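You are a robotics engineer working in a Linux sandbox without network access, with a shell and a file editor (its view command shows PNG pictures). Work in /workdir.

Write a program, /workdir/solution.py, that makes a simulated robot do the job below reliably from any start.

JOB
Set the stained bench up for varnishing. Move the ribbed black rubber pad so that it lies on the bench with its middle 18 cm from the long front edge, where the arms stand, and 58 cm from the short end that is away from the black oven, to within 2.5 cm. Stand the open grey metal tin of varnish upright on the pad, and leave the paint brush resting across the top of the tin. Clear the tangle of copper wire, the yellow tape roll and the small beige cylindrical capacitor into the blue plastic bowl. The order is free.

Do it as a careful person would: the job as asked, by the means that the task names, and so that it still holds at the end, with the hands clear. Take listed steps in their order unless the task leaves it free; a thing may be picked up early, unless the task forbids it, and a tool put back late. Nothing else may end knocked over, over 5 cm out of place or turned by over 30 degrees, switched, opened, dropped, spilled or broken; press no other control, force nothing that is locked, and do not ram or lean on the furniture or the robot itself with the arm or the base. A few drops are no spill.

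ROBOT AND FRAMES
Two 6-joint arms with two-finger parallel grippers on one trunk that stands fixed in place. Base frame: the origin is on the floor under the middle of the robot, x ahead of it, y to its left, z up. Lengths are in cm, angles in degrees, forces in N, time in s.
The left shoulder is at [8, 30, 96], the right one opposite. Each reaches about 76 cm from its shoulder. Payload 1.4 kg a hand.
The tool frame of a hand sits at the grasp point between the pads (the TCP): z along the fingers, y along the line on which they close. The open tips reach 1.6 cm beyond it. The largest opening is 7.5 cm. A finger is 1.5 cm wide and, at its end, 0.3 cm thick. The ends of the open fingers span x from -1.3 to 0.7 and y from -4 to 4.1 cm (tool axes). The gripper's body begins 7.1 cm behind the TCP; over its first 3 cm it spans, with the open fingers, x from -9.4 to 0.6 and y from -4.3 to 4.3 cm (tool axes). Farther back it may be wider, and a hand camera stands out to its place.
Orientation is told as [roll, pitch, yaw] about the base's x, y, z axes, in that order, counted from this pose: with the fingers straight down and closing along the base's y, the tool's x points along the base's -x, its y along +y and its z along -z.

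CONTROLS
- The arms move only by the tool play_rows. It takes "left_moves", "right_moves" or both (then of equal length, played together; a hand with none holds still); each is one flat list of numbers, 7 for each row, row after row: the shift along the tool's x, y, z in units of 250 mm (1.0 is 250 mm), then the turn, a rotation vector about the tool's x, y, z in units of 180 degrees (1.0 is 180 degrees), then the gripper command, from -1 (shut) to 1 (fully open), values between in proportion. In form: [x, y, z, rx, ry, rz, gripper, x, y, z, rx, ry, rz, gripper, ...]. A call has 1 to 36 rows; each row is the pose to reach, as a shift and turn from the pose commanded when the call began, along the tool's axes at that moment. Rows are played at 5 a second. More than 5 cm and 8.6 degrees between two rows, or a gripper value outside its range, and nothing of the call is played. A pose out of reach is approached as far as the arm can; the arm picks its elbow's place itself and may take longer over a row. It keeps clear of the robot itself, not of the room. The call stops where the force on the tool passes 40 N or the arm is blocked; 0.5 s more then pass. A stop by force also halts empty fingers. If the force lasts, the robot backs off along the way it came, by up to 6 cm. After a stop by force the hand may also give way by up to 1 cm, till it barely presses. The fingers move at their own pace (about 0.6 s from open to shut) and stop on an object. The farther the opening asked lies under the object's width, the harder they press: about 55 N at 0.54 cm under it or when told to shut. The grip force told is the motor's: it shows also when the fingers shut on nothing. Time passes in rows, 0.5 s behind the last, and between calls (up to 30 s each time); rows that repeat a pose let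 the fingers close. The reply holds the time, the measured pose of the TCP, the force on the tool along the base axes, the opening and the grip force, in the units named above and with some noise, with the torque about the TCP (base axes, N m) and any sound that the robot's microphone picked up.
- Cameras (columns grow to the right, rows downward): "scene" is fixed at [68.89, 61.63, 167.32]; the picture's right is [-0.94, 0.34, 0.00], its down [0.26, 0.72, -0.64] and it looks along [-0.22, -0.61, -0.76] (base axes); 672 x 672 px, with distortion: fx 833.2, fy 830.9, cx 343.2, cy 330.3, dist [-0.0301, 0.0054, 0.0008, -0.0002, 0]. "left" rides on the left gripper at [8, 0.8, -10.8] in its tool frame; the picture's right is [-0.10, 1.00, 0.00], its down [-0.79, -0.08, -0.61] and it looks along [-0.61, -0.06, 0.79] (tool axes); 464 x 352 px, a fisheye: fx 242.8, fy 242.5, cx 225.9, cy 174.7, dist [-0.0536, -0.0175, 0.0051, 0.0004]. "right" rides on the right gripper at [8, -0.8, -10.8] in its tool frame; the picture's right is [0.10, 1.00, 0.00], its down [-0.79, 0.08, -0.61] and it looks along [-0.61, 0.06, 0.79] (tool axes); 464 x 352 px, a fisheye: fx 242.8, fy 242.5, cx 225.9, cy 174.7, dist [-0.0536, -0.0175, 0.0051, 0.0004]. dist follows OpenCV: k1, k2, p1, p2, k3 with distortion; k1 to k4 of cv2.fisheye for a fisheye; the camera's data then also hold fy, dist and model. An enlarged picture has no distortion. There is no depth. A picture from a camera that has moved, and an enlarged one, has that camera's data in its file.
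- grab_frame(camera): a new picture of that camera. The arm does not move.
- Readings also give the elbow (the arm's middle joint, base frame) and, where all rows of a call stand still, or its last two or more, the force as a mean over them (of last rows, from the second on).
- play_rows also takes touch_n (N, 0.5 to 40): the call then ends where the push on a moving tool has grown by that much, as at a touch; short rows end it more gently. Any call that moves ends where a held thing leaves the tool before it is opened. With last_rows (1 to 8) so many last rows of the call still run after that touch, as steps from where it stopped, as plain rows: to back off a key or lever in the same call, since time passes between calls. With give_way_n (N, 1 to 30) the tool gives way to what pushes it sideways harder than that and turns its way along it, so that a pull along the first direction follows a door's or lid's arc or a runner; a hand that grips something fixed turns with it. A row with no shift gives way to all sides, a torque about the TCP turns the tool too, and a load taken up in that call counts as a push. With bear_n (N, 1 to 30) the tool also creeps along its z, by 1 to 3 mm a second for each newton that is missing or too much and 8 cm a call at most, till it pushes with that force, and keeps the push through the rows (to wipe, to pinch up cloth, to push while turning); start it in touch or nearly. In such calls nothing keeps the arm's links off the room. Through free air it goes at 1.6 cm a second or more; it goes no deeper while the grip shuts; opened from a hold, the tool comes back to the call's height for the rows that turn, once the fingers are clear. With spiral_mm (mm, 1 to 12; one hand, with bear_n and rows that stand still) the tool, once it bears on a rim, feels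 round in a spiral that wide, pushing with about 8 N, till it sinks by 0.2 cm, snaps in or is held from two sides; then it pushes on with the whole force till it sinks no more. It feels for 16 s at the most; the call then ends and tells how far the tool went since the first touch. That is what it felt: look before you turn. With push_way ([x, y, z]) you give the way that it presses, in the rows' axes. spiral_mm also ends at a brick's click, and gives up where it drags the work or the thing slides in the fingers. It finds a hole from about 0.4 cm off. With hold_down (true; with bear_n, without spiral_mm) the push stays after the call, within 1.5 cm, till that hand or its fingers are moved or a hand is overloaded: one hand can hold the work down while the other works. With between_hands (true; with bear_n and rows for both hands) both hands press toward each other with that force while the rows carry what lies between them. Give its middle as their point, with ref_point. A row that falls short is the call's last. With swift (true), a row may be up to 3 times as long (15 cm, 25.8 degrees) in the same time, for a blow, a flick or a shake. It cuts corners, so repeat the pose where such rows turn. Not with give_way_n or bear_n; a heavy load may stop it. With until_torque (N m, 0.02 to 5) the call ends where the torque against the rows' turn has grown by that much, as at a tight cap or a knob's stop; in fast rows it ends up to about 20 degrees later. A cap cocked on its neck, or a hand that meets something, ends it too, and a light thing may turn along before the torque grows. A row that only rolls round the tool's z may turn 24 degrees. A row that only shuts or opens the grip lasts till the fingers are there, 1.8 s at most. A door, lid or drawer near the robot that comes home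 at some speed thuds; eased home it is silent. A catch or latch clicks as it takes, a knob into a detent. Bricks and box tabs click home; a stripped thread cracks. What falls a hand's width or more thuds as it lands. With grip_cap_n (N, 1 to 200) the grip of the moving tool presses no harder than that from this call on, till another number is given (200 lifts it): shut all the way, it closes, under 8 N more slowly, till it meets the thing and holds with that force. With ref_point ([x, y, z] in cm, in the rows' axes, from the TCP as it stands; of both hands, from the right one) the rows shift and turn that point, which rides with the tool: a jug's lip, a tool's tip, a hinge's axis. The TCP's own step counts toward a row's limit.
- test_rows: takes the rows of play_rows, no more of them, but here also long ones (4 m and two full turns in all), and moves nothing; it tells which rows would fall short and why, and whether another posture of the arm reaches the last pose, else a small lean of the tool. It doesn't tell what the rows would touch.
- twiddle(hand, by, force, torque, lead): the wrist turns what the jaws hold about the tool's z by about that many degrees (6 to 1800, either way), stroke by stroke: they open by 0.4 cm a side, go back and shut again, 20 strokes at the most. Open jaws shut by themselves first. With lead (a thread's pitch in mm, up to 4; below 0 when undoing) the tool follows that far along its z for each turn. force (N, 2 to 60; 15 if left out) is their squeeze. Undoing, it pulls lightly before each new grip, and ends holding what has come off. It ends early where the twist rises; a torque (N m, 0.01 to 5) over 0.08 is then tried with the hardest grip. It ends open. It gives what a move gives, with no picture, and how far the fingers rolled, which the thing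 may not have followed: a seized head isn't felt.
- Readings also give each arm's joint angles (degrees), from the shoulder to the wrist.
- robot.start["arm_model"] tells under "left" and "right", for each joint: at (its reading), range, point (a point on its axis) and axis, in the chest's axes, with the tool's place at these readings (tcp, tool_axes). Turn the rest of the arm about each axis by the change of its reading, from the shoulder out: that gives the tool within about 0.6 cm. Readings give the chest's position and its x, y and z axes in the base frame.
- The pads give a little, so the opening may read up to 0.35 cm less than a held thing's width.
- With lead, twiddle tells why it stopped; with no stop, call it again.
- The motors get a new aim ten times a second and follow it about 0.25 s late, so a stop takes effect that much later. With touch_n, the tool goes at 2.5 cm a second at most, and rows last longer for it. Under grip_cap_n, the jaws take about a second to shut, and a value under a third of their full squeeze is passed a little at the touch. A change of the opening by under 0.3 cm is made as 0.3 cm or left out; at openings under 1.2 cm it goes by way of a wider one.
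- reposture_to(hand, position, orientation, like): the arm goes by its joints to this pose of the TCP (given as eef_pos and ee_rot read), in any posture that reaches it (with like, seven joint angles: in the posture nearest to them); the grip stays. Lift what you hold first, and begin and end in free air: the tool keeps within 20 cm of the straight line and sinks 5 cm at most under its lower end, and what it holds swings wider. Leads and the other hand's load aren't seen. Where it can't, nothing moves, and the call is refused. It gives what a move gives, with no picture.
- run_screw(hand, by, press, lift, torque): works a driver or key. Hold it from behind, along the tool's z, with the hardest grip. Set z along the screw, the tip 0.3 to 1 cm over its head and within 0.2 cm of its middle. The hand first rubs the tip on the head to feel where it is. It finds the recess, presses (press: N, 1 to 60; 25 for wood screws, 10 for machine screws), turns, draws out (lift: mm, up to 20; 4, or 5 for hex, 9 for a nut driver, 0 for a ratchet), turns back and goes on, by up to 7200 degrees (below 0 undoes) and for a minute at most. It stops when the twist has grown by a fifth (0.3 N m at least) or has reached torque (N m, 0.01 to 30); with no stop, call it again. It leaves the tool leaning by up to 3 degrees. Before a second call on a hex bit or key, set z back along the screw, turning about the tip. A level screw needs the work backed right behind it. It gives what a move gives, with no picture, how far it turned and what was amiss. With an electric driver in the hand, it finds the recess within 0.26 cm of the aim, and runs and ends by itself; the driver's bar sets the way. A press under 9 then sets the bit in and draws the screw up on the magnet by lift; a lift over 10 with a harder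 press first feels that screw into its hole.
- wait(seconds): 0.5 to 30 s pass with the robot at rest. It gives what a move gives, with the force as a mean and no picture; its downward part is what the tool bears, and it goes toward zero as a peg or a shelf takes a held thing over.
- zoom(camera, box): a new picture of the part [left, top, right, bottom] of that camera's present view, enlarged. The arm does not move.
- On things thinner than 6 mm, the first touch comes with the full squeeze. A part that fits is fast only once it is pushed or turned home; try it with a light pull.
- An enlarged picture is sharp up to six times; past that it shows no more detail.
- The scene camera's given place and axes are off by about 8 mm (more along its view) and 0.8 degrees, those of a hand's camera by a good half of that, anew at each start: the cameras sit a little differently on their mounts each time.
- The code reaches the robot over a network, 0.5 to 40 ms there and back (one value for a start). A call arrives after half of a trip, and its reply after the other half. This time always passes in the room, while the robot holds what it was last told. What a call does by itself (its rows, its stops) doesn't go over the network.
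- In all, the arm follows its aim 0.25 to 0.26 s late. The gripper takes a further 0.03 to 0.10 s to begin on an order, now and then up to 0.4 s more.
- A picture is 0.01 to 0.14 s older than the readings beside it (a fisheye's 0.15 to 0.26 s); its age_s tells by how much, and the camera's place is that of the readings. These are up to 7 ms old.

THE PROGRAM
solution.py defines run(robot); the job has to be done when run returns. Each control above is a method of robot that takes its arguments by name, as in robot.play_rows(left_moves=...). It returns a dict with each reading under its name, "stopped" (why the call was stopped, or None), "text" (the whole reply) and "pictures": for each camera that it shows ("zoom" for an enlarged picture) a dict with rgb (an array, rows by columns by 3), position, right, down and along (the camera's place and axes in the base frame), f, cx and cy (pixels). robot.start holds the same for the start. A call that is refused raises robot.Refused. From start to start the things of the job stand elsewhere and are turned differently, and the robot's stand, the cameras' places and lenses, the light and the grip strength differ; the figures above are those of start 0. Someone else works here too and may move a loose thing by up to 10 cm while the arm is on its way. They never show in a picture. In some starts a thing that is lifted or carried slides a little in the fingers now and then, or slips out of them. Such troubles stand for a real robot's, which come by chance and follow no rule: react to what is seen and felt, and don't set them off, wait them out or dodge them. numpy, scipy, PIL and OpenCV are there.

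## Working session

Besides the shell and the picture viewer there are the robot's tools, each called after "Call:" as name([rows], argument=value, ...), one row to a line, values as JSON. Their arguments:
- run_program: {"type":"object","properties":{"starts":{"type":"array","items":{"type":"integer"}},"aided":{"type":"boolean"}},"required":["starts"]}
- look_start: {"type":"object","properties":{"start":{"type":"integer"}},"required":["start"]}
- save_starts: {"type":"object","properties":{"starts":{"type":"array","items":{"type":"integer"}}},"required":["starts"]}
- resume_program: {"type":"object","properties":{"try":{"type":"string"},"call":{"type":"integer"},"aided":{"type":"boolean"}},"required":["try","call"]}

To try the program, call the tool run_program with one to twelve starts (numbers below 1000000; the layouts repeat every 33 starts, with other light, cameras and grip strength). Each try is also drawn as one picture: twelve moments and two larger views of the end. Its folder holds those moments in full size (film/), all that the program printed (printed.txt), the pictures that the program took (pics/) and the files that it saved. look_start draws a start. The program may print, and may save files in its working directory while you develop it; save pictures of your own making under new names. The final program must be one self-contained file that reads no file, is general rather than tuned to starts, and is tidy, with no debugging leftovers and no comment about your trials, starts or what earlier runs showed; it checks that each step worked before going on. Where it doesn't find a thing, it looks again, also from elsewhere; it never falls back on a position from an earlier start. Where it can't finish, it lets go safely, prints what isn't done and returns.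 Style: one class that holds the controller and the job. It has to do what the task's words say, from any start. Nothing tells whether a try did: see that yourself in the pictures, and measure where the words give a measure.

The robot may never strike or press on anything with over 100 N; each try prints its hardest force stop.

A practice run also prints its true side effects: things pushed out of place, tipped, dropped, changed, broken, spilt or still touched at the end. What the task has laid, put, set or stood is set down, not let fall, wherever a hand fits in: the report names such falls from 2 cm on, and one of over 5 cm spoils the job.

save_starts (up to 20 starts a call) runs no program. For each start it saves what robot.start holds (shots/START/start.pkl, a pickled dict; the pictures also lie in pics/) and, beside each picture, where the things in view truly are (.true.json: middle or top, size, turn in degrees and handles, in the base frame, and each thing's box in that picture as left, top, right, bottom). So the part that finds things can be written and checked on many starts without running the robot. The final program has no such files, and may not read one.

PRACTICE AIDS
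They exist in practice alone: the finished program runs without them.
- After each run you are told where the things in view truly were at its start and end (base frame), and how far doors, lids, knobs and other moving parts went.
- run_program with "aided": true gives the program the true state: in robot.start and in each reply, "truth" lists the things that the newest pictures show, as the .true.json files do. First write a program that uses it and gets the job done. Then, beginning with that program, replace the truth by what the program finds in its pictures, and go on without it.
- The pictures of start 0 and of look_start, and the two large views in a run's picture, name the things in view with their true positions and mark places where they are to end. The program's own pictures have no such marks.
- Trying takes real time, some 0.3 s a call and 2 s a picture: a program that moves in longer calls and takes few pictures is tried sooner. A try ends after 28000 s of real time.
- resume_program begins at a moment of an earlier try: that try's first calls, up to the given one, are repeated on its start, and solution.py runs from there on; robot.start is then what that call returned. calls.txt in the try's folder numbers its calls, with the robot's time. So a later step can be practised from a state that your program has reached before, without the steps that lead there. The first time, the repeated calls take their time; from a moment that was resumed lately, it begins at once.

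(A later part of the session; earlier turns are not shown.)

View /workdir/dev/a.png

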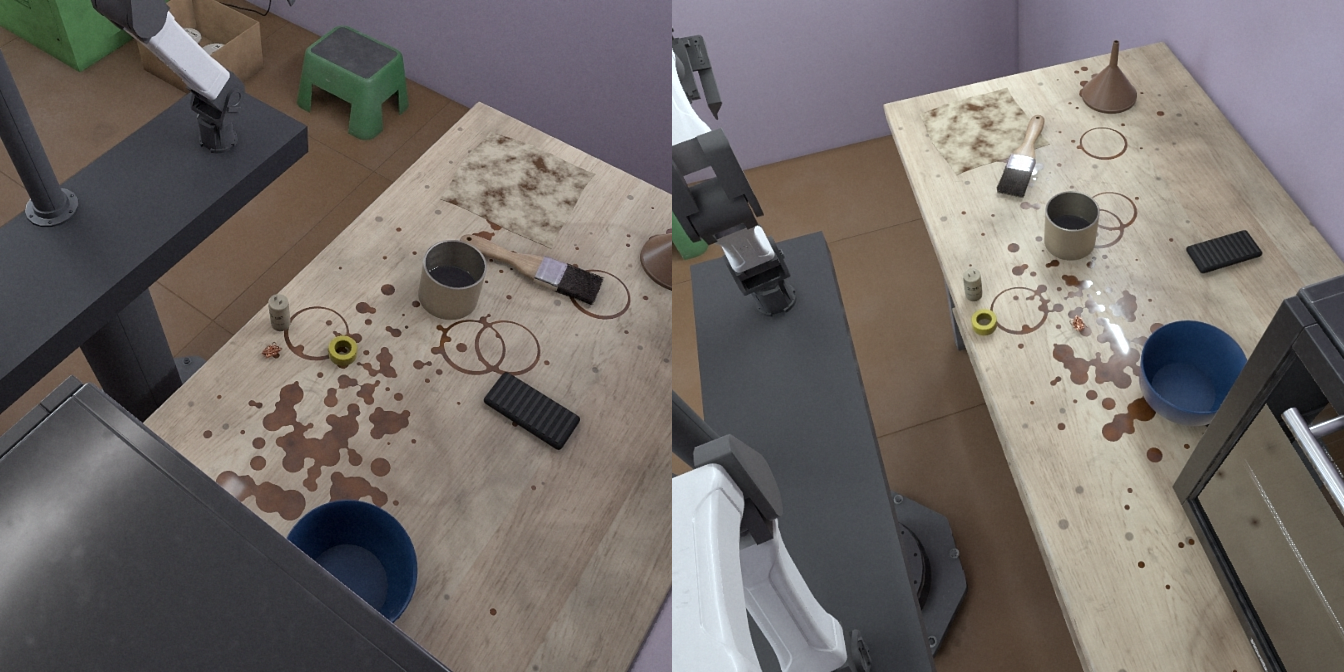

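```bash
cd /workdir && ls && wc -l src/*.py && cat src/a_head.py
```

```text
build.sh
dev
pics
runs
shots
solution.py
src
start0
summ.py
  634 src/a_head.py
  521 src/b_job.py
  530 src/c_work.py
 1685 total
"""Sets the stained bench up for varnishing.

The scene camera's picture of the bench top serves as a map. Every hand picture is matched to that map, which tells
where the hand truly is. Things are found by fitting their outlines to the pictures. Grips, places and routes are
chosen from many candidates by reach and clearance. Lengths are in cm, angles in radians, poses are 4 x 4 matrices.
"""
import contextlib
import functools
import itertools

import cv2
import numpy as np
from scipy.optimize import least_squares
from scipy.spatial.transform import Rotation

TOP = 90.0  # height of the bench top
GOAL_DEPTH, GOAL_ALONG = 18.0, 58.0
BENCH_DEPTH = 65.0
OVEN_DEPTH, OVEN_HEIGHT = 10.0, 55.0  # the space kept clear for the oven begins this far behind the front edge
SCRAP = ("tape", "wad", "capacitor")
SUPPORT = {"tape": "bowl", "wad": "bowl", "capacitor": "bowl", "pad": "bench", "tin": "pad", "brush": "tin"}
LATER = {"tape": 4, "capacitor": 9, "pad": 14}  # the cost of doing a thing before the flattest scrap
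BLOCKED = 1000  # added to the cost of a pose in which the hand comes too near to something
PLAIN = 0.15  # how far above a sure score a fit needs no second thought
PATIENCE, STEP_LIMIT = 6, 60  # how many setbacks a thing may have, and how many steps the whole job
HOVER, NEAR = 7.0, 3.5  # how far back from a grip the hand stops to look
SLIDE = {"tin": 0.9, "pad": 1.8, "brush": 1.5}  # the least slide in the fingers that a hand's picture shows reliably
DRAW_PRESS, STROKE = 2.7, 4.8  # how far below the pad's top the soft arm is sent to stroke it, and how far along
PACE = {"tin": 1.2, "pad": 2.0, "brush": 2.0}  # cm a row
SQUEEZE = {"wad": 14, "tape": 25, "capacitor": 25}  # N; the other things get the full grip
SIDES = {"left": 1, "right": -1}
DEG = np.pi / 180


# ---------------------------------------------------------------------------------------------------------- geometry

def shift(x, y=None, z=None):
    """Translations, from vectors or from their three components."""
    p = np.asarray(x, float) if y is None else np.stack(np.broadcast_arrays(x, y, z), -1)
    T = np.broadcast_to(np.eye(4), p.shape[:-1] + (4, 4)).copy()
    T[..., :3, 3] = p
    return T


def spin(axis, angle):
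    """Rotations about the x (0), y (1) or z (2) axis."""
    T = shift(np.zeros(np.shape(angle) + (3,)))
    i, j = (axis + 1) % 3, (axis + 2) % 3
    T[..., i, i] = T[..., j, j] = np.cos(angle)
    T[..., j, i], T[..., i, j] = np.sin(angle), -np.sin(angle)
    return T


def nudge(T, step):
    """T shifted by step[:3] and turned about its own origin by the rotation vector step[3:], in outer axes."""
    step = np.asarray(step, float)
    turn = Rotation.from_rotvec(step[..., 3:].reshape(-1, 3)).as_matrix().reshape(step.shape[:-1] + (3, 3))
    out = shift(T[..., :3, 3] + step[..., :3])
    out[..., :3, :3] = turn @ T[..., :3, :3]
    return out


def between(A, B):
    """The step that nudges A to B."""
    turn = B[..., :3, :3] @ np.swapaxes(A[..., :3, :3], -1, -2)
    vector = Rotation.from_matrix(turn.reshape(-1, 3, 3)).as_rotvec().reshape(turn.shape[:-1])
    return np.concatenate([B[..., :3, 3] - A[..., :3, 3], vector], -1)


def apply(T, points):
    return points @ np.swapaxes(T[..., :3, :3], -1, -2) + T[..., None, :3, 3]


def norm(v):
    return np.sqrt(np.einsum("...i,...i", v, v))


def unit(v):
    return v / (norm(v)[..., None] + 1e-9)


def grid(*axes):
    """All combinations of the given values, one per row."""
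    return np.stack(np.meshgrid(*axes, indexing="ij"), -1).reshape(-1, len(axes)).astype(float)


def around(point, radius):
    """Points on the bench top and a hand's width above it, round a point."""
    return np.r_[point[:2], TOP] + grid([-radius, 0, radius], [-radius, 0, radius], [0, 9])


def along(corners, spacing):
    """Evenly spread points on a polyline, and its direction at each."""
    corners = np.asarray(corners, float)
    steps = np.diff(corners, axis=0)
    length = np.r_[0, np.cumsum(norm(steps))]
    count = max(1, round(length[-1] / spacing))
    at = (np.arange(count) + 0.5) * length[-1] / count
    i = np.searchsorted(length, at) - 1
    return corners[i] + unit(steps)[i] * (at - length[i])[:, None], unit(steps)[i]


def box_distance(points, middle, half):
    out = np.abs(points - np.float32(middle)) - np.float32(half)
    return norm(np.maximum(out, 0)) + np.minimum(out.max(-1), 0)


def heading(T):
    return np.arctan2(T[1, 0], T[0, 0])


def tilt(T):
    return np.arccos(np.clip(T[..., 2, 2], -1, 1))


inverse = np.linalg.inv
UP = np.array([0.0, 0.0, 1.0])
CUBE = grid(*[[-1, 0, 1]] * 3)


# ----------------------------------------------------------------------------------------------------------- the arms

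UPPER_ARM, FOREARM, WRIST, ELBOW_ZERO = 26.4, 25.23, 7.36, 13.76 * DEG
WRIST_TO_TCP = np.array([4.44, 0, 16.67])
JOINT_LOW = np.array([-145, -88, 2, -88, -88, -118]) * DEG
JOINT_HIGH = np.array([145, 118, 175, 88, 88, 118]) * DEG
FOLDED = np.array([-30, 105, 75]) * DEG  # shoulder, elbow and wrist with the hand high and drawn in
OPEN = 7.5
TRIM_LIMIT = np.repeat([2.5, 6 * DEG], 3)
LINK_RADIUS = 4.0
LINK_POINTS = np.array([(0, 1, 0, 0), (0, 0.75, 0.25, 0), (0, 0.5, 0.5, 0), (0, 0.25, 0.75, 0), (0, 0, 1, 0), (0, 0, 0, 1)])


def arm_base(side):
    return np.array([6.0, 30.0 * SIDES[side], 96.0])


def forward(side, q):
    """The tool's pose at the joint angles q, and the places of shoulder, elbow and both wrist joints."""
    swing, shoulder, elbow, pitch, yaw, roll = np.moveaxis(q, -1, 0)
    lean = np.stack([0 * swing, shoulder, shoulder + elbow - ELBOW_ZERO, shoulder + elbow + pitch], -1)
    links = np.array([0, UPPER_ARM, FOREARM, WRIST])
    out, up = 2 + np.cumsum(links * np.sin(lean), -1), np.cumsum(links * np.cos(lean), -1)
    places = arm_base(side) + np.stack([out * np.cos(swing)[..., None], out * np.sin(swing)[..., None], up], -1)
    turn = spin(2, swing) @ spin(1, lean[..., 3]) @ spin(0, yaw) @ spin(2, roll)
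    return shift(places[..., 3, :]) @ turn @ shift(WRIST_TO_TCP), places


def solve(side, T):
    """The joint angles for a tool pose, and roughly how many cm the arm has to spare there."""
    wrist = T[..., :3, 3] - T[..., :3, :3] @ WRIST_TO_TCP - arm_base(side)
    swing = np.arctan2(wrist[..., 1], wrist[..., 0])
    M = spin(2, -swing) @ T
    lean = (np.arctan2(M[..., 0, 2], M[..., 2, 2]) + np.pi / 4) % (2 * np.pi) - np.pi / 4
    out, up = norm(wrist[..., :2]) - 2 - WRIST * np.sin(lean), wrist[..., 2] - WRIST * np.cos(lean)
    bend = np.arccos(np.clip((out ** 2 + up ** 2 - UPPER_ARM ** 2 - FOREARM ** 2) / (2 * UPPER_ARM * FOREARM), -1, 1))
    shoulder = np.arctan2(out, up) - np.arctan2(FOREARM * np.sin(bend), UPPER_ARM + FOREARM * np.cos(bend))
    q = np.stack([swing, shoulder, bend + ELBOW_ZERO, lean - shoulder - bend - ELBOW_ZERO,
                  -np.arcsin(np.clip(M[..., 1, 2], -1, 1)), np.arctan2(M[..., 1, 0], M[..., 1, 1])], -1)
    joint_room = np.minimum(q - JOINT_LOW, JOINT_HIGH - q).min(-1) / DEG * 0.3
    return q, np.minimum(joint_room, UPPER_ARM + FOREARM - np.hypot(out, up))


def pointing(turn, lean, roll=0.0):
    """Fingers down, leaning away from the camera about their closing line, which slopes by roll."""
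    return spin(2, turn) @ spin(0, roll) @ spin(1, np.pi - np.asarray(lean))


def backed(poses, distance, steep=1):
    """Tool poses drawn back by that distance, between along the fingers and (the more, the steeper) straight up."""
    return shift(distance * unit(steep * UP - poses[..., :3, 2])) @ poses


def hand_parts(opening):
    """Points on both fingers, on the gripper's body and on the camera with its stalk, in tool axes."""
    tip = [(0.6, 0, 1.6), (-0.5, 0, 1.6), (0.6, 0.3, 1.6), (-0.5, 0.3, 1.6)]
    edges = [[(0.6, 0, 1.6), (0.7, 0, -6.5)],
             [(0.6, 0.3, 1.6), (0.7, 0.7, -0.6), (0.7, 2.4, -5.2), (0.7, 2.4, -7)],
             [(-0.5, 0, 1.6), (-2.3, 0, -0.6), (-5.6, 0, -3.8), (-9.4, 0, -5.2)],
             [(-0.5, 0.3, 1.6), (-2.3, 0.7, -0.6), (-4, 2.4, -5.2), (-9.4, 1.6, -5.4)]]
    finger = np.vstack([tip] + [along(edge, 1.2)[0] for edge in edges]) + [0, opening / 2, 0]
    plate = along([(0.7, 4.5, -7), (0.7, -4.5, -7), (-9.7, -4.5, -7), (-9.7, 4.5, -7), (0.7, 4.5, -7)], 1.4)[0]
    body = np.vstack([plate, grid([-9.7, 0.7], [-4.5, 4.5], [-7, -8.5]), grid([-8, -1.4], [-2.4, 2.4], [-12, -17])])
    stalk = along([(-1, 0, -12.2), (8, 0, -11.8)], 1.5)[0]
    housing = along([(6.8, 0, -11.7), (9.2, 0, -9.9), (11, 0, -12.1), (8.6, 0, -13.9), (6.8, 0, -11.7)], 1.0)[0]
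    camera = np.vstack([stalk + [0.4, 0, 0.4]] + [housing + [0, y, 0] for y in (-2.7, 0, 2.7)])
    return finger, finger * [1, -1, 1], body, camera


# --------------------------------------------------------------------------------------------------------- the things

# Colours as ranges of (log brightness, log red/green, log green/blue), relative to the bench's wood.
PAINTS = {
    "wood": ((-0.27, -0.03, -0.04), (0.4, 0.035, 0.03)),
    "blue": ((-2.2, -1.2, -1.0), (-0.4, -0.12, -0.27)),
    "yellow": ((-1.2, -0.08, 0.3), (0.2, 0.05, 1.5)),
    "black": ((-3.0, -0.12, -0.22), (-0.75, 0.01, 0.0)),
    "bristle": ((-3.0, -0.08, -0.18), (-0.6, 0.08, 0.02)),
    "steel": ((-1.0, -0.12, -0.25), (0.6, 0.02, -0.06)),
    "handle": ((-0.7, 0.03, 0.0), (0.15, 0.15, 0.16)),
    "finger": ((-3.0, -0.25, -0.40), (-0.3, 0.0, 0.0)),
    "tin": ((-1.7, -0.07, -0.15), (0.2, 0.06, 0.10)),
    "beige": ((-1.2, -0.06, -0.03), (0.15, 0.0, 0.1)),
    "shaded beige": ((-1.6, -0.12, -0.12), (0.15, 0.0, 0.1)),
    "copper": ((-1.6, 0.12, 0.0), (0.1, 0.8, 0.5)),
}
PAINT_INDEX = {name: i for i, name in enumerate(PAINTS)}
PAINT_LOW, PAINT_HIGH = np.float32(list(PAINTS.values())).transpose(1, 0, 2)
PAINT_SLACK = np.float32([0.25, 0.05, 0.07])
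OUTLINE, CREASE, FACE = 0, 1, 2


def marks(points, tangents, normals, other_normals, paint, kind=OUTLINE):
    """Samples of a model: on an edge between two faces with the given normals, or (FACE) inside its outline."""
    columns = np.broadcast_arrays(points, tangents, normals, other_normals)
    return np.hstack([*columns, np.tile([PAINT_INDEX[paint], kind], (len(points), 1))])


def lathe(profile, facets, paint):
    """Marks of a round body whose side runs through the (radius, height) pairs, from the bottom up."""
    profile = np.array([(0, profile[0][1])] + profile + [(0, profile[-1][1])], float)
    normals = unit(np.diff(profile, axis=0))[:, ::-1] * [1, -1]
    angles, half = np.arange(facets) * 2 * np.pi / facets, np.pi / facets

    def ring(pair, extra=0.0):
        return np.c_[pair[0] * np.cos(angles + extra), pair[0] * np.sin(angles + extra), np.full(facets, pair[1])]

    last = len(profile) - 2
    rows = [marks(ring(profile[i]), ring((1, 0), np.pi / 2), ring(normals[i - 1]), ring(normals[i]), paint,
                  CREASE if i == last else OUTLINE) for i in range(1, last + 1)]
    for i in range(1, last):
        for point, way in zip(*along(profile[i:i + 2], 2 * half * profile[:, 0].max())):
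            rows.append(marks(ring(point), ring(way), ring(normals[i], -half), ring(normals[i], half), paint))
    return np.vstack(rows)


def slab(outline, low, high, paint, spacing=0.9):
    """Marks of a flat body along a part of its outline, which runs anticlockwise."""
    points, ways = along(np.c_[outline, np.zeros(len(outline))], spacing)
    out = np.cross(ways, UP)
    return np.vstack([marks(points + low * UP, ways, -UP, out, paint), marks(points + high * UP, ways, out, UP, paint)])


def faces(points, paint):
    return marks(points, UP, UP, UP, paint, FACE)


def oval(length, width):
    return np.c_[np.cos(np.linspace(0, 2 * np.pi, 25)), np.sin(np.linspace(0, 2 * np.pi, 25))] * [length, width] / 2


def both_sides(half):
    """An outline from its first half, by mirroring that in the x axis."""
    return half + [(x, -y) for x, y in reversed(half)]


def finger_marks():
    edge = [(-1.9, 3.75, -0.4), (-1.3, 3.75, 0.45), (-0.4, 3.75, 1.55), (0.55, 3.75, 1.58), (0.6, 3.95, 1.6),
            (0.6, 4.07, 1.4), (0.6, 4.43, -0.6), (0.6, 4.95, -2.0)]
    points, ways = along(edge, 0.15)
    out = unit(points - [0.3, 3.9, 0.2])
    return np.vstack([marks(points * m, ways * m, out * m, np.array([1.0, 0, 0]), "finger", CREASE)
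                      for m in ([1, 1, 1], [1, -1, 1])])


def lying(rows, radius, length):
    """The marks of a round body, laid on its side along x."""
    T = shift(-length / 2, 0, radius) @ spin(1, np.pi / 2)
    turned = (rows[:, 3:12].reshape(-1, 3) @ T[:3, :3].T).reshape(-1, 9)
    return np.hstack([apply(T, rows[:, :3]), turned, rows[:, 12:]])


BOWL_SIDE = [(4.1, 0.0), (5.7, 1.5), (6.45, 3.8), (7.4, 7.95)]
BOWL_INSIDE = [(0, 0.4), (3.8, 0.4), (5.3, 1.9), (6.2, 4.0), (7.15, 8.0)]
PAD_HEIGHT, TIN_HEIGHT, TIN_WALL, BRUSH_BALANCE = 1.4, 7.5, 4.35, 2.2
HANDLE = [(2.2, 2.45), (0, 2.0), (-2, 1.15), (-3, 1.0), (-6, 1.4), (-8, 1.55), (-9.5, 1.4), (-10.5, 0.95), (-11, 0.2)]
PAD_OUTLINE = [(-5.85, 0), (-5.85, -2.2), (-5.6, -2.65), (-5.15, -2.85), (5.15, -2.85), (5.6, -2.65), (5.85, -2.2),
               (5.85, 0)]
TAPE_MARKS = lathe([(1.98, 0), (1.98, 1.75)], 20, "yellow")
CAPACITOR_MARKS = np.vstack([lathe([(1.4, 0), (1.4, 4.95)], 16, "beige"), faces(grid([0], [0], range(1, 5)), "beige")])

# Each shape stands on its own z = 0. Its marks are fitted to pictures; a fit counts from the score "sure" on. "turns"
# is the angle after which it looks the same. Its boxes, drums and shell are what the hand keeps clear of.
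SHAPES = {
    "bowl": dict(marks=lathe(BOWL_SIDE, 36, "blue"), turns=0, step=1.2, sure=0.5, shell=np.add(BOWL_INSIDE, [0.1, -0.12])),
    "tin": dict(marks=lathe([(4.47, 0), (4.35, TIN_HEIGHT)], 32, "tin"), turns=0, step=0.7, sure=0.5,
                shell=[(TIN_WALL, 0), (TIN_WALL, TIN_HEIGHT - 0.15)], drums=[(TIN_WALL, 4.0)]),
    "pad": dict(marks=np.vstack([slab(both_sides(PAD_OUTLINE), 0.4, 0.9, "black"), faces(grid([-4, -2, 0, 2, 4], [-1.5, 1.5], [1]), "black")]),
                turns=180, step=1.0, sure=0.55, boxes=[((0, 0, 0.7), (6, 3, 0.7))]),
    "brush": dict(marks=np.vstack([slab(both_sides(HANDLE), 0.55, 1.1, "handle", 1.3),
                                   slab([(2.2, -2.5), (5.8, -2.5)], 0.4, 1.3, "steel"),
                                   slab([(5.8, 2.5), (2.2, 2.5)], 0.4, 1.3, "steel"),
                                   slab([(5.8, -2.55), (11, -2.55), (11, 2.55), (5.8, 2.55)], 0.3, 1.3, "bristle"),
                                   marks(grid([5.8], range(-2, 3), [1.6]), (0, 1, 0), (-1, 0, 0), UP, "bristle", CREASE),
                                   marks(grid([2.2], range(-2, 3), [1.6]), (0, 1, 0), (-1, 0, 0), UP, "steel", CREASE),
                                   faces(grid([-8, -6, -4, -2, 0], [0], [1]), "handle")]),
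                  turns=360, step=1.0, sure=0.48,
                  boxes=[((-6.3, 0, 0.85), (4.7, 1.55, 0.85)), ((4.7, 0, 0.85), (6.3, 2.55, 0.85))]),
< truncated lines 313-376 >
...inspace(-most, most, 7 if shape == "wad" else 5))
        turn, skew, lean, roll = (grid(ways, skews, np.arange(-20, 64, 3), slopes) * DEG).T
        opening = min(OPEN, width + 2.8)
        ahead = shift(-0.1, 0, -0.6 if shape == "wad" else -1.1)
        coming, holding = (with_tips_at(shift(x, 0, 0) @ pointing(angle, lean, roll) @ ahead, opening, tips)
                           for angle in (turn + skew, turn))
        cost = cost + 8 * np.abs(roll) + (30 if shape in ("wad", "pad") else 15) * skew ** 2
        found.append((coming, holding, opening + 0 * lean, width + 0 * lean, cost))
    return tuple(np.concatenate(column) for column in zip(*found))


def with_tips_at(T, opening, height):
    tips = grid([-0.5, 0.6], [-opening / 2, opening / 2], [1.6])
    return shift(0, 0, height - apply(T, tips)[..., 2].min(-1)) @ T


# ----------------------------------------------------------------------------------------------------------- pictures

def make_view(picture):
    """A picture with its lens and its camera's pose."""
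    pose = shift(picture["position"])
    axes = np.array([picture["right"], picture["down"], picture["along"]], float).T
    pose[:3, :3] = Rotation.from_matrix(axes).as_matrix()
    return dict(colours=tones(np.asarray(picture["rgb"])), pose=pose, model=picture.get("model"),
                dist=picture.get("dist"), f=np.array([picture["f"], picture.get("fy", picture["f"])]),
                c=np.array([picture["cx"], picture["cy"]]), cache={})


def lens_matrix(view):
    return np.array([[view["f"][0], 0, view["c"][0]], [0, view["f"][1], view["c"][1]], [0, 0, 1]])


def pieced_together(plain, parts, corner, zoom, size):
    """One enlarged view of a plain picture, from the given corner on, made sharp by enlarged parts of it."""
    view = dict(plain, model=None, dist=None, f=plain["f"] * zoom, c=(plain["c"] - corner) * zoom)
    maps = cv2.initUndistortRectifyMap(lens_matrix(plain), plain["dist"], None, lens_matrix(view), (size, size),
                                       cv2.CV_32FC1)
    colours = view["colours"] = cv2.remap(plain["colours"], *maps, cv2.INTER_LINEAR, borderMode=cv2.BORDER_REPLICATE)
    for part in parts:
        warp = (lens_matrix(view) @ inverse(lens_matrix(part)))[:2]
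        inside = cv2.warpAffine(np.ones_like(part["colours"][..., 0]), warp, (size, size)) > 0.999
        piece = cv2.warpAffine(part["colours"], warp, (size, size))[inside]
        colours[inside] = piece - np.median((piece - colours[inside])[::11], axis=0)
    return view


def lens(view, points):
    """The pixels of points that are given in the camera's axes."""
    k, flat = view["dist"], points[..., :2]
    if view["model"] == "fisheye":
        radius = norm(flat) + 1e-9
        angle = np.minimum(np.arctan2(radius, points[..., 2]), 1.35)
        flat = flat * (angle * np.polyval([*k[::-1], 1], angle ** 2) / radius)[..., None]
    else:
        flat = flat / np.maximum(points[..., 2:], 0.5)
        if view["model"] == "radial":
            square = np.minimum(norm(flat) ** 2, 1.5)[..., None]
            skew = np.array([k[3], k[2]])
            flat = flat * (np.polyval([k[4], k[1], k[0], 1], square) + 2 * (flat @ skew)[..., None]) + skew * square
    return flat * view["f"] + view["c"]


def project(view, points):
    return lens(view, (points - view["pose"][:3, 3]) @ view["pose"][:3, :3])


def rays(view, pixels):
    """The directions of pixels in the camera's axes."""
    undistort = cv2.fisheye.undistortPoints if view["model"] == "fisheye" else cv2.undistortPoints
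    flat = undistort(np.reshape(pixels, (-1, 1, 2)).astype(float), lens_matrix(view), view["dist"])[:, 0]
    return unit(np.c_[flat, np.ones(len(flat))]).reshape(np.shape(pixels)[:-1] + (3,))


def on_bench(pose, directions):
    """Where directions from a camera meet the plane of the bench top."""
    directions = directions @ pose[:3, :3].T
    return pose[:3, 3] + directions * ((TOP - pose[2, 3]) / np.minimum(directions[..., 2:], -1e-3))


def pixel_grid(height, width):
    return np.stack(np.meshgrid(np.arange(width), np.arange(height)), -1).astype(np.float32)


def sample(image, pixels, mode=cv2.INTER_LINEAR):
    """The image's values at any array of pixels; zero outside it."""
    flat = np.float32(pixels).reshape(-1, 2)
    count = len(flat)
    flat = np.concatenate([flat, np.zeros((2048 - count % 2048, 2), np.float32)]).reshape(-1, 2048, 2)
    values = cv2.remap(image, flat, None, mode).reshape((-1,) + image.shape[2:])
    return values[:count].reshape(pixels.shape[:-1] + image.shape[2:])


def blur(image, sigma):
    return cv2.GaussianBlur(image, (0, 0), sigma)


def band_pass(image, valid, fine, coarse):
    valid = valid.astype(np.float32)
    low, high = (blur(image * valid, s) / (blur(valid, s) + 1e-4) for s in (coarse, fine))
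    return (high - low) * valid


def cover(view, points, distance, margin):
    """Notes that the view ends at that distance within margin cm of the hull of the points."""
    local = apply(inverse(view["pose"]), points)
    local = local[local[:, 2] > 0.2 * norm(local)]
    if len(local):
        pixels = lens(view, local[:, None] + margin * unit(CUBE[1::3])).reshape(-1, 2)
        hull = cv2.convexHull(np.clip(pixels, -9999, 9999).astype(np.int32))
        inside = cv2.fillConvexPoly(np.zeros(view["free"].shape, np.uint8), hull, 1) > 0
        view["free"][inside] = np.minimum(view["free"][inside], distance)


def patch_matches(expected, image, valid, reach, half=11):
    """Distinct spots of the expected picture, and where within reach pixels the image shows each of them."""
    usable = cv2.erode(np.pad(valid[half:-half, half:-half], half).astype(np.uint8), np.ones((half + 4,) * 2))
    corners = cv2.goodFeaturesToTrack(expected, 220, 0.002, 10, mask=usable, blockSize=7)
    padded, window = np.pad(image, reach + half), 2 * (reach + half) + 1
    spots, found = [], []
    for x, y in [] if corners is None else corners[:, 0].astype(int):
        patch = expected[y - half:y + half + 1, x - half:x + half + 1]
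        rating = cv2.matchTemplate(padded[y:y + window, x:x + window], patch, cv2.TM_CCOEFF_NORMED)
        _, best, _, (i, j) = cv2.minMaxLoc(rating)
        if best > 0.6 and 0 < i < 2 * reach and 0 < j < 2 * reach:
            before, after = np.array([[rating[j, i - 1], rating[j - 1, i]], [rating[j, i + 1], rating[j + 1, i]]])
            spots.append((x, y))
            found.append((before - after) / (2 * (before + after - 2 * best) - 1e-9) + (x + i - reach, y + j - reach))
    return np.array(spots, int).reshape(-1, 2), np.array(found).reshape(-1, 2)


def pattern(view):
    """The grey picture in which stains and grain show best."""
    return np.log(np.exp(view["colours"] @ np.float32([1, -0.13, -0.07])) + 0.08)


def tones(rgb):
    """Log brightness, log red/green and log green/blue of each pixel."""
    red, green, blue = cv2.split(np.log(rgb.astype(np.float32) + 8))
    return cv2.merge([(red + green + blue) / 3, red - green, green - blue])


def likeness(colours, paint):
    """How well colours suit a paint (given by its index), from 0 to 1."""
    excess = np.maximum(np.maximum(PAINT_LOW[paint] - colours, colours - PAINT_HIGH[paint]), 0) / PAINT_SLACK
    return np.exp(-np.einsum("...i,...i", excess, excess))


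def tangle(view):
    """How much each spot looks like a tangle of copper wire: reddish, with thin light and dark lines."""
    if "tangle" not in view["cache"]:
        light, kernel = view["colours"][..., 0], cv2.getStructuringElement(cv2.MORPH_ELLIPSE, (7, 7))
        bright, dark = (blur(cv2.morphologyEx(light, op, kernel), 3) for op in (cv2.MORPH_TOPHAT, cv2.MORPH_BLACKHAT))
        ridges = np.sqrt(np.maximum(bright * dark, 0))
        reddish = blur(likeness(view["colours"], PAINT_INDEX["copper"]), 2.5)
        view["cache"]["tangle"] = np.clip((ridges - 0.05) / 0.15, 0, 1.3) * np.clip(1.6 * reddish, 0, 1)
    return view["cache"]["tangle"]


def evidence(shape, poses, view, spread, stride=1):
    """For each pose of a shape: the share of its marks that a view confirms, and the share that it can see."""
    rows = SHAPES[shape]["marks"][::stride]
    points, tangents, normals, others = rows[:, :12].reshape(-1, 4, 3).transpose(1, 0, 2)
    paint, kind = rows[:, 12].astype(int), rows[:, 13]
    local = np.float32(inverse(view["pose"]) @ poses)
    eye = -np.einsum("nji,nj->ni", local[:, :3, :3], local[:, :3, 3])
    front, other = (eye @ n.T > np.sum(n * points, 1) for n in (normals, others))
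    active = (front != other) | (front & (kind == CREASE)) | (kind == FACE)
    i, j = np.nonzero(active)
    sight = points[j] - eye[i]
    distance = norm(sight)
    across = unit(np.cross(tangents[j], sight))
    across *= (np.sign(np.sum(across * normals[j], 1)) * (kind[j] != FACE)
               * np.maximum(spread, 1.2 * distance / np.float32(view["f"][0])))[:, None]
    sight, across = (np.einsum("nij,nj->ni", local[i, :3, :3], v) for v in (sight, across))
    inner, outer = lens(view, sight - across), lens(view, sight + across)
    seen = np.minimum(*(sample(view["free"], p, cv2.INTER_NEAREST) for p in (inner, outer))) > distance
    if shape == "wad":
        value = sample(tangle(view), inner) - sample(tangle(view), outer)
    else:
        inside, outside = sample(view["colours"], inner), sample(view["colours"], outer)
        contrast = norm((inside - outside) * np.float32([1, 2, 2]))
        value = likeness(inside, paint[j]) * np.where(kind[j] == FACE, 0.7, contrast / (contrast + 0.12))
    count = active.sum(1) + 1e-6
    return np.bincount(i, value * seen, len(poses)) / count, np.bincount(i, seen, len(poses)) / count


def score(shape, poses, views, spread, stride=1, needed=0.6):
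    """How well the views bear out each pose of a shape. Sharp views count most, and a pose loses where less than the
    needed share of it is in view."""
    if len(poses) > 4000:
        parts = np.array_split(poses, len(poses) // 2000)
        return np.concatenate([score(shape, part, views, spread, stride, needed) for part in parts])
    spread = max(spread, 0.45) if shape == "wad" else spread
    confirmed = seen = best = 0
    for view in views:
        sharpness = view["f"][0] / norm(poses[:, :3, 3] - view["pose"][:3, 3])
        weight = np.minimum(1, sharpness / (20 if shape == "wad" else 12)) ** 2
        share, visible = evidence(shape, poses, view, spread, stride)
        confirmed, seen = confirmed + weight * share, seen + weight * visible
        best = np.maximum(best, weight * (visible > 0))
    return confirmed / np.maximum(seen, needed * best + 0.05)


def refine(shape, pose, views, scatter, rng, pull=0.0, pivot=None, needed=0.6):
    """The best pose near the given one, and its score. scatter tells how far each of the six freedoms may go; the
    shape turns about its origin, or about the pivot."""
    pivot = shift(pose[:3, 3] if pivot is None else pivot)
    rest = inverse(pivot) @ pose
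    scatter = np.array(scatter, float)
    mean, cover = np.zeros(6), np.eye(6)
    reach = min(scatter[:3].max(), 1.5 * SHAPES[shape]["step"])
    for spread in np.maximum(reach * 0.75 ** np.arange(12), 0.1):
        draws = np.vstack([mean, rng.multivariate_normal(mean, cover, 160)])
        rating = score(shape, nudge(pivot, draws * scatter) @ rest, views, spread, 1, needed)
        best = draws[np.argsort(pull * np.sum(draws ** 2, 1) - rating)[:20]]
        cover = 0.7 * (best - mean).T @ (best - mean) / len(best) + 0.15 * cover + 1e-5 * np.eye(6)
        mean = best.mean(0)
    pose = nudge(pivot, mean * scatter) @ rest
    return pose, score(shape, pose[None], views, 0.14, 1, needed)[0]


def scrap_in_bowl(view, bowl):
    """The names of the scrap whose colours a view shows through the mouth of a bowl at that pose."""
    mouth = grid(*[np.arange(-6.5, 6.6, 0.1)] * 2, [BOWL_INSIDE[-1][1]])
    pixels = project(view, apply(bowl, mouth))
    colours = sample(view["colours"], pixels)
    inside = (norm(mouth[:, :2]) < 6.5) & (sample(view["free"], pixels, cv2.INTER_NEAREST) > 0)
    names = []
    for name, paint, area in (("tape", "yellow", 0.8), ("wad", "copper", 0.3), ("capacitor", "shaded beige", 0.8)):
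        spots = np.uint8(inside & (likeness(colours, PAINT_INDEX[paint]) > 0.6)).reshape(131, 131)
        if cv2.morphologyEx(spots, cv2.MORPH_OPEN, np.ones((3, 3) if name == "wad" else (6, 6))).sum() > 100 * area:
            names.append(name)
    return names


def top_outline(view, cell=0.25):
    """A view in the plane of the bench top: its wooden points, its black points, and the border of the wood with the
    outward normal and whether that points away from the camera, so that no side face can show there."""
    plan = np.stack(np.meshgrid(np.arange(-20, 120, cell), np.arange(-90, 140, cell), [TOP]), -1)[:, :, 0]
    pixels = project(view, plan)
    colours = blur(sample(view["colours"], pixels), 0.8)
    seen = sample(view["free"], pixels, cv2.INTER_NEAREST) > 0
    seen &= view["pose"][2, 3] - TOP > 0.35 * norm(plan - view["pose"][:3, 3])
    wood = cv2.morphologyEx(np.uint8(seen & (likeness(colours, PAINT_INDEX["wood"]) > 0.5)), cv2.MORPH_OPEN,
                            np.ones((3, 3)))
    contours = sorted(cv2.findContours(wood, cv2.RETR_EXTERNAL, cv2.CHAIN_APPROX_NONE)[0], key=cv2.contourArea)
    contours = [c for c in contours[-3 if "side" in view else -1:] if cv2.contourArea(c) * cell ** 2 > 100]
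    wood = cv2.drawContours(0 * wood, contours, -1, 1, cv2.FILLED)
    normals = -unit(np.stack(np.gradient(blur(np.float32(wood), 3))[::-1], -1))
    border = (wood > cv2.erode(wood, np.ones((3, 3)))) & (cv2.erode(np.uint8(seen), np.ones((7, 7))) > 0)
    points, normals = plan[border, :2] + cell / 2 * normals[border], normals[border]
    dark = seen & (likeness(colours, PAINT_INDEX["black"]) > 0.5)
    behind = np.sum((points - view["pose"][:2, 3]) * normals, 1) > 2
    return plan[wood > 0, :2], plan[dark, :2], points, normals, behind


def straight_edge(points, normals, way, slack):
    """The longest straight line through edge points whose outward normal is within slack of the direction way."""
    best = np.zeros(len(points), bool)
    for angle in way + np.arange(-slack, slack + 1e-6, 0.5 * DEG):
        normal = np.array([np.cos(angle), np.sin(angle)])
        suits, offsets = normals @ normal > 0.9, points @ normal
        if suits.sum() > best.sum():
            counts, bounds = np.histogram(offsets[suits], np.arange(-200, 200, 0.3))
            near = suits & (np.abs(offsets - bounds[np.argmax(np.convolve(counts, [1, 1, 1], "same"))] - 0.15) < 0.45)
            best = near if near.sum() > best.sum() else best
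    return points[best]


def line_normal(points):
    """The normal of the line through the points, on the side of the base's x axis."""
    normal = np.linalg.svd(points - points.mean(0), full_matrices=False)[2][1]
    return normal * np.sign(normal[0])
```

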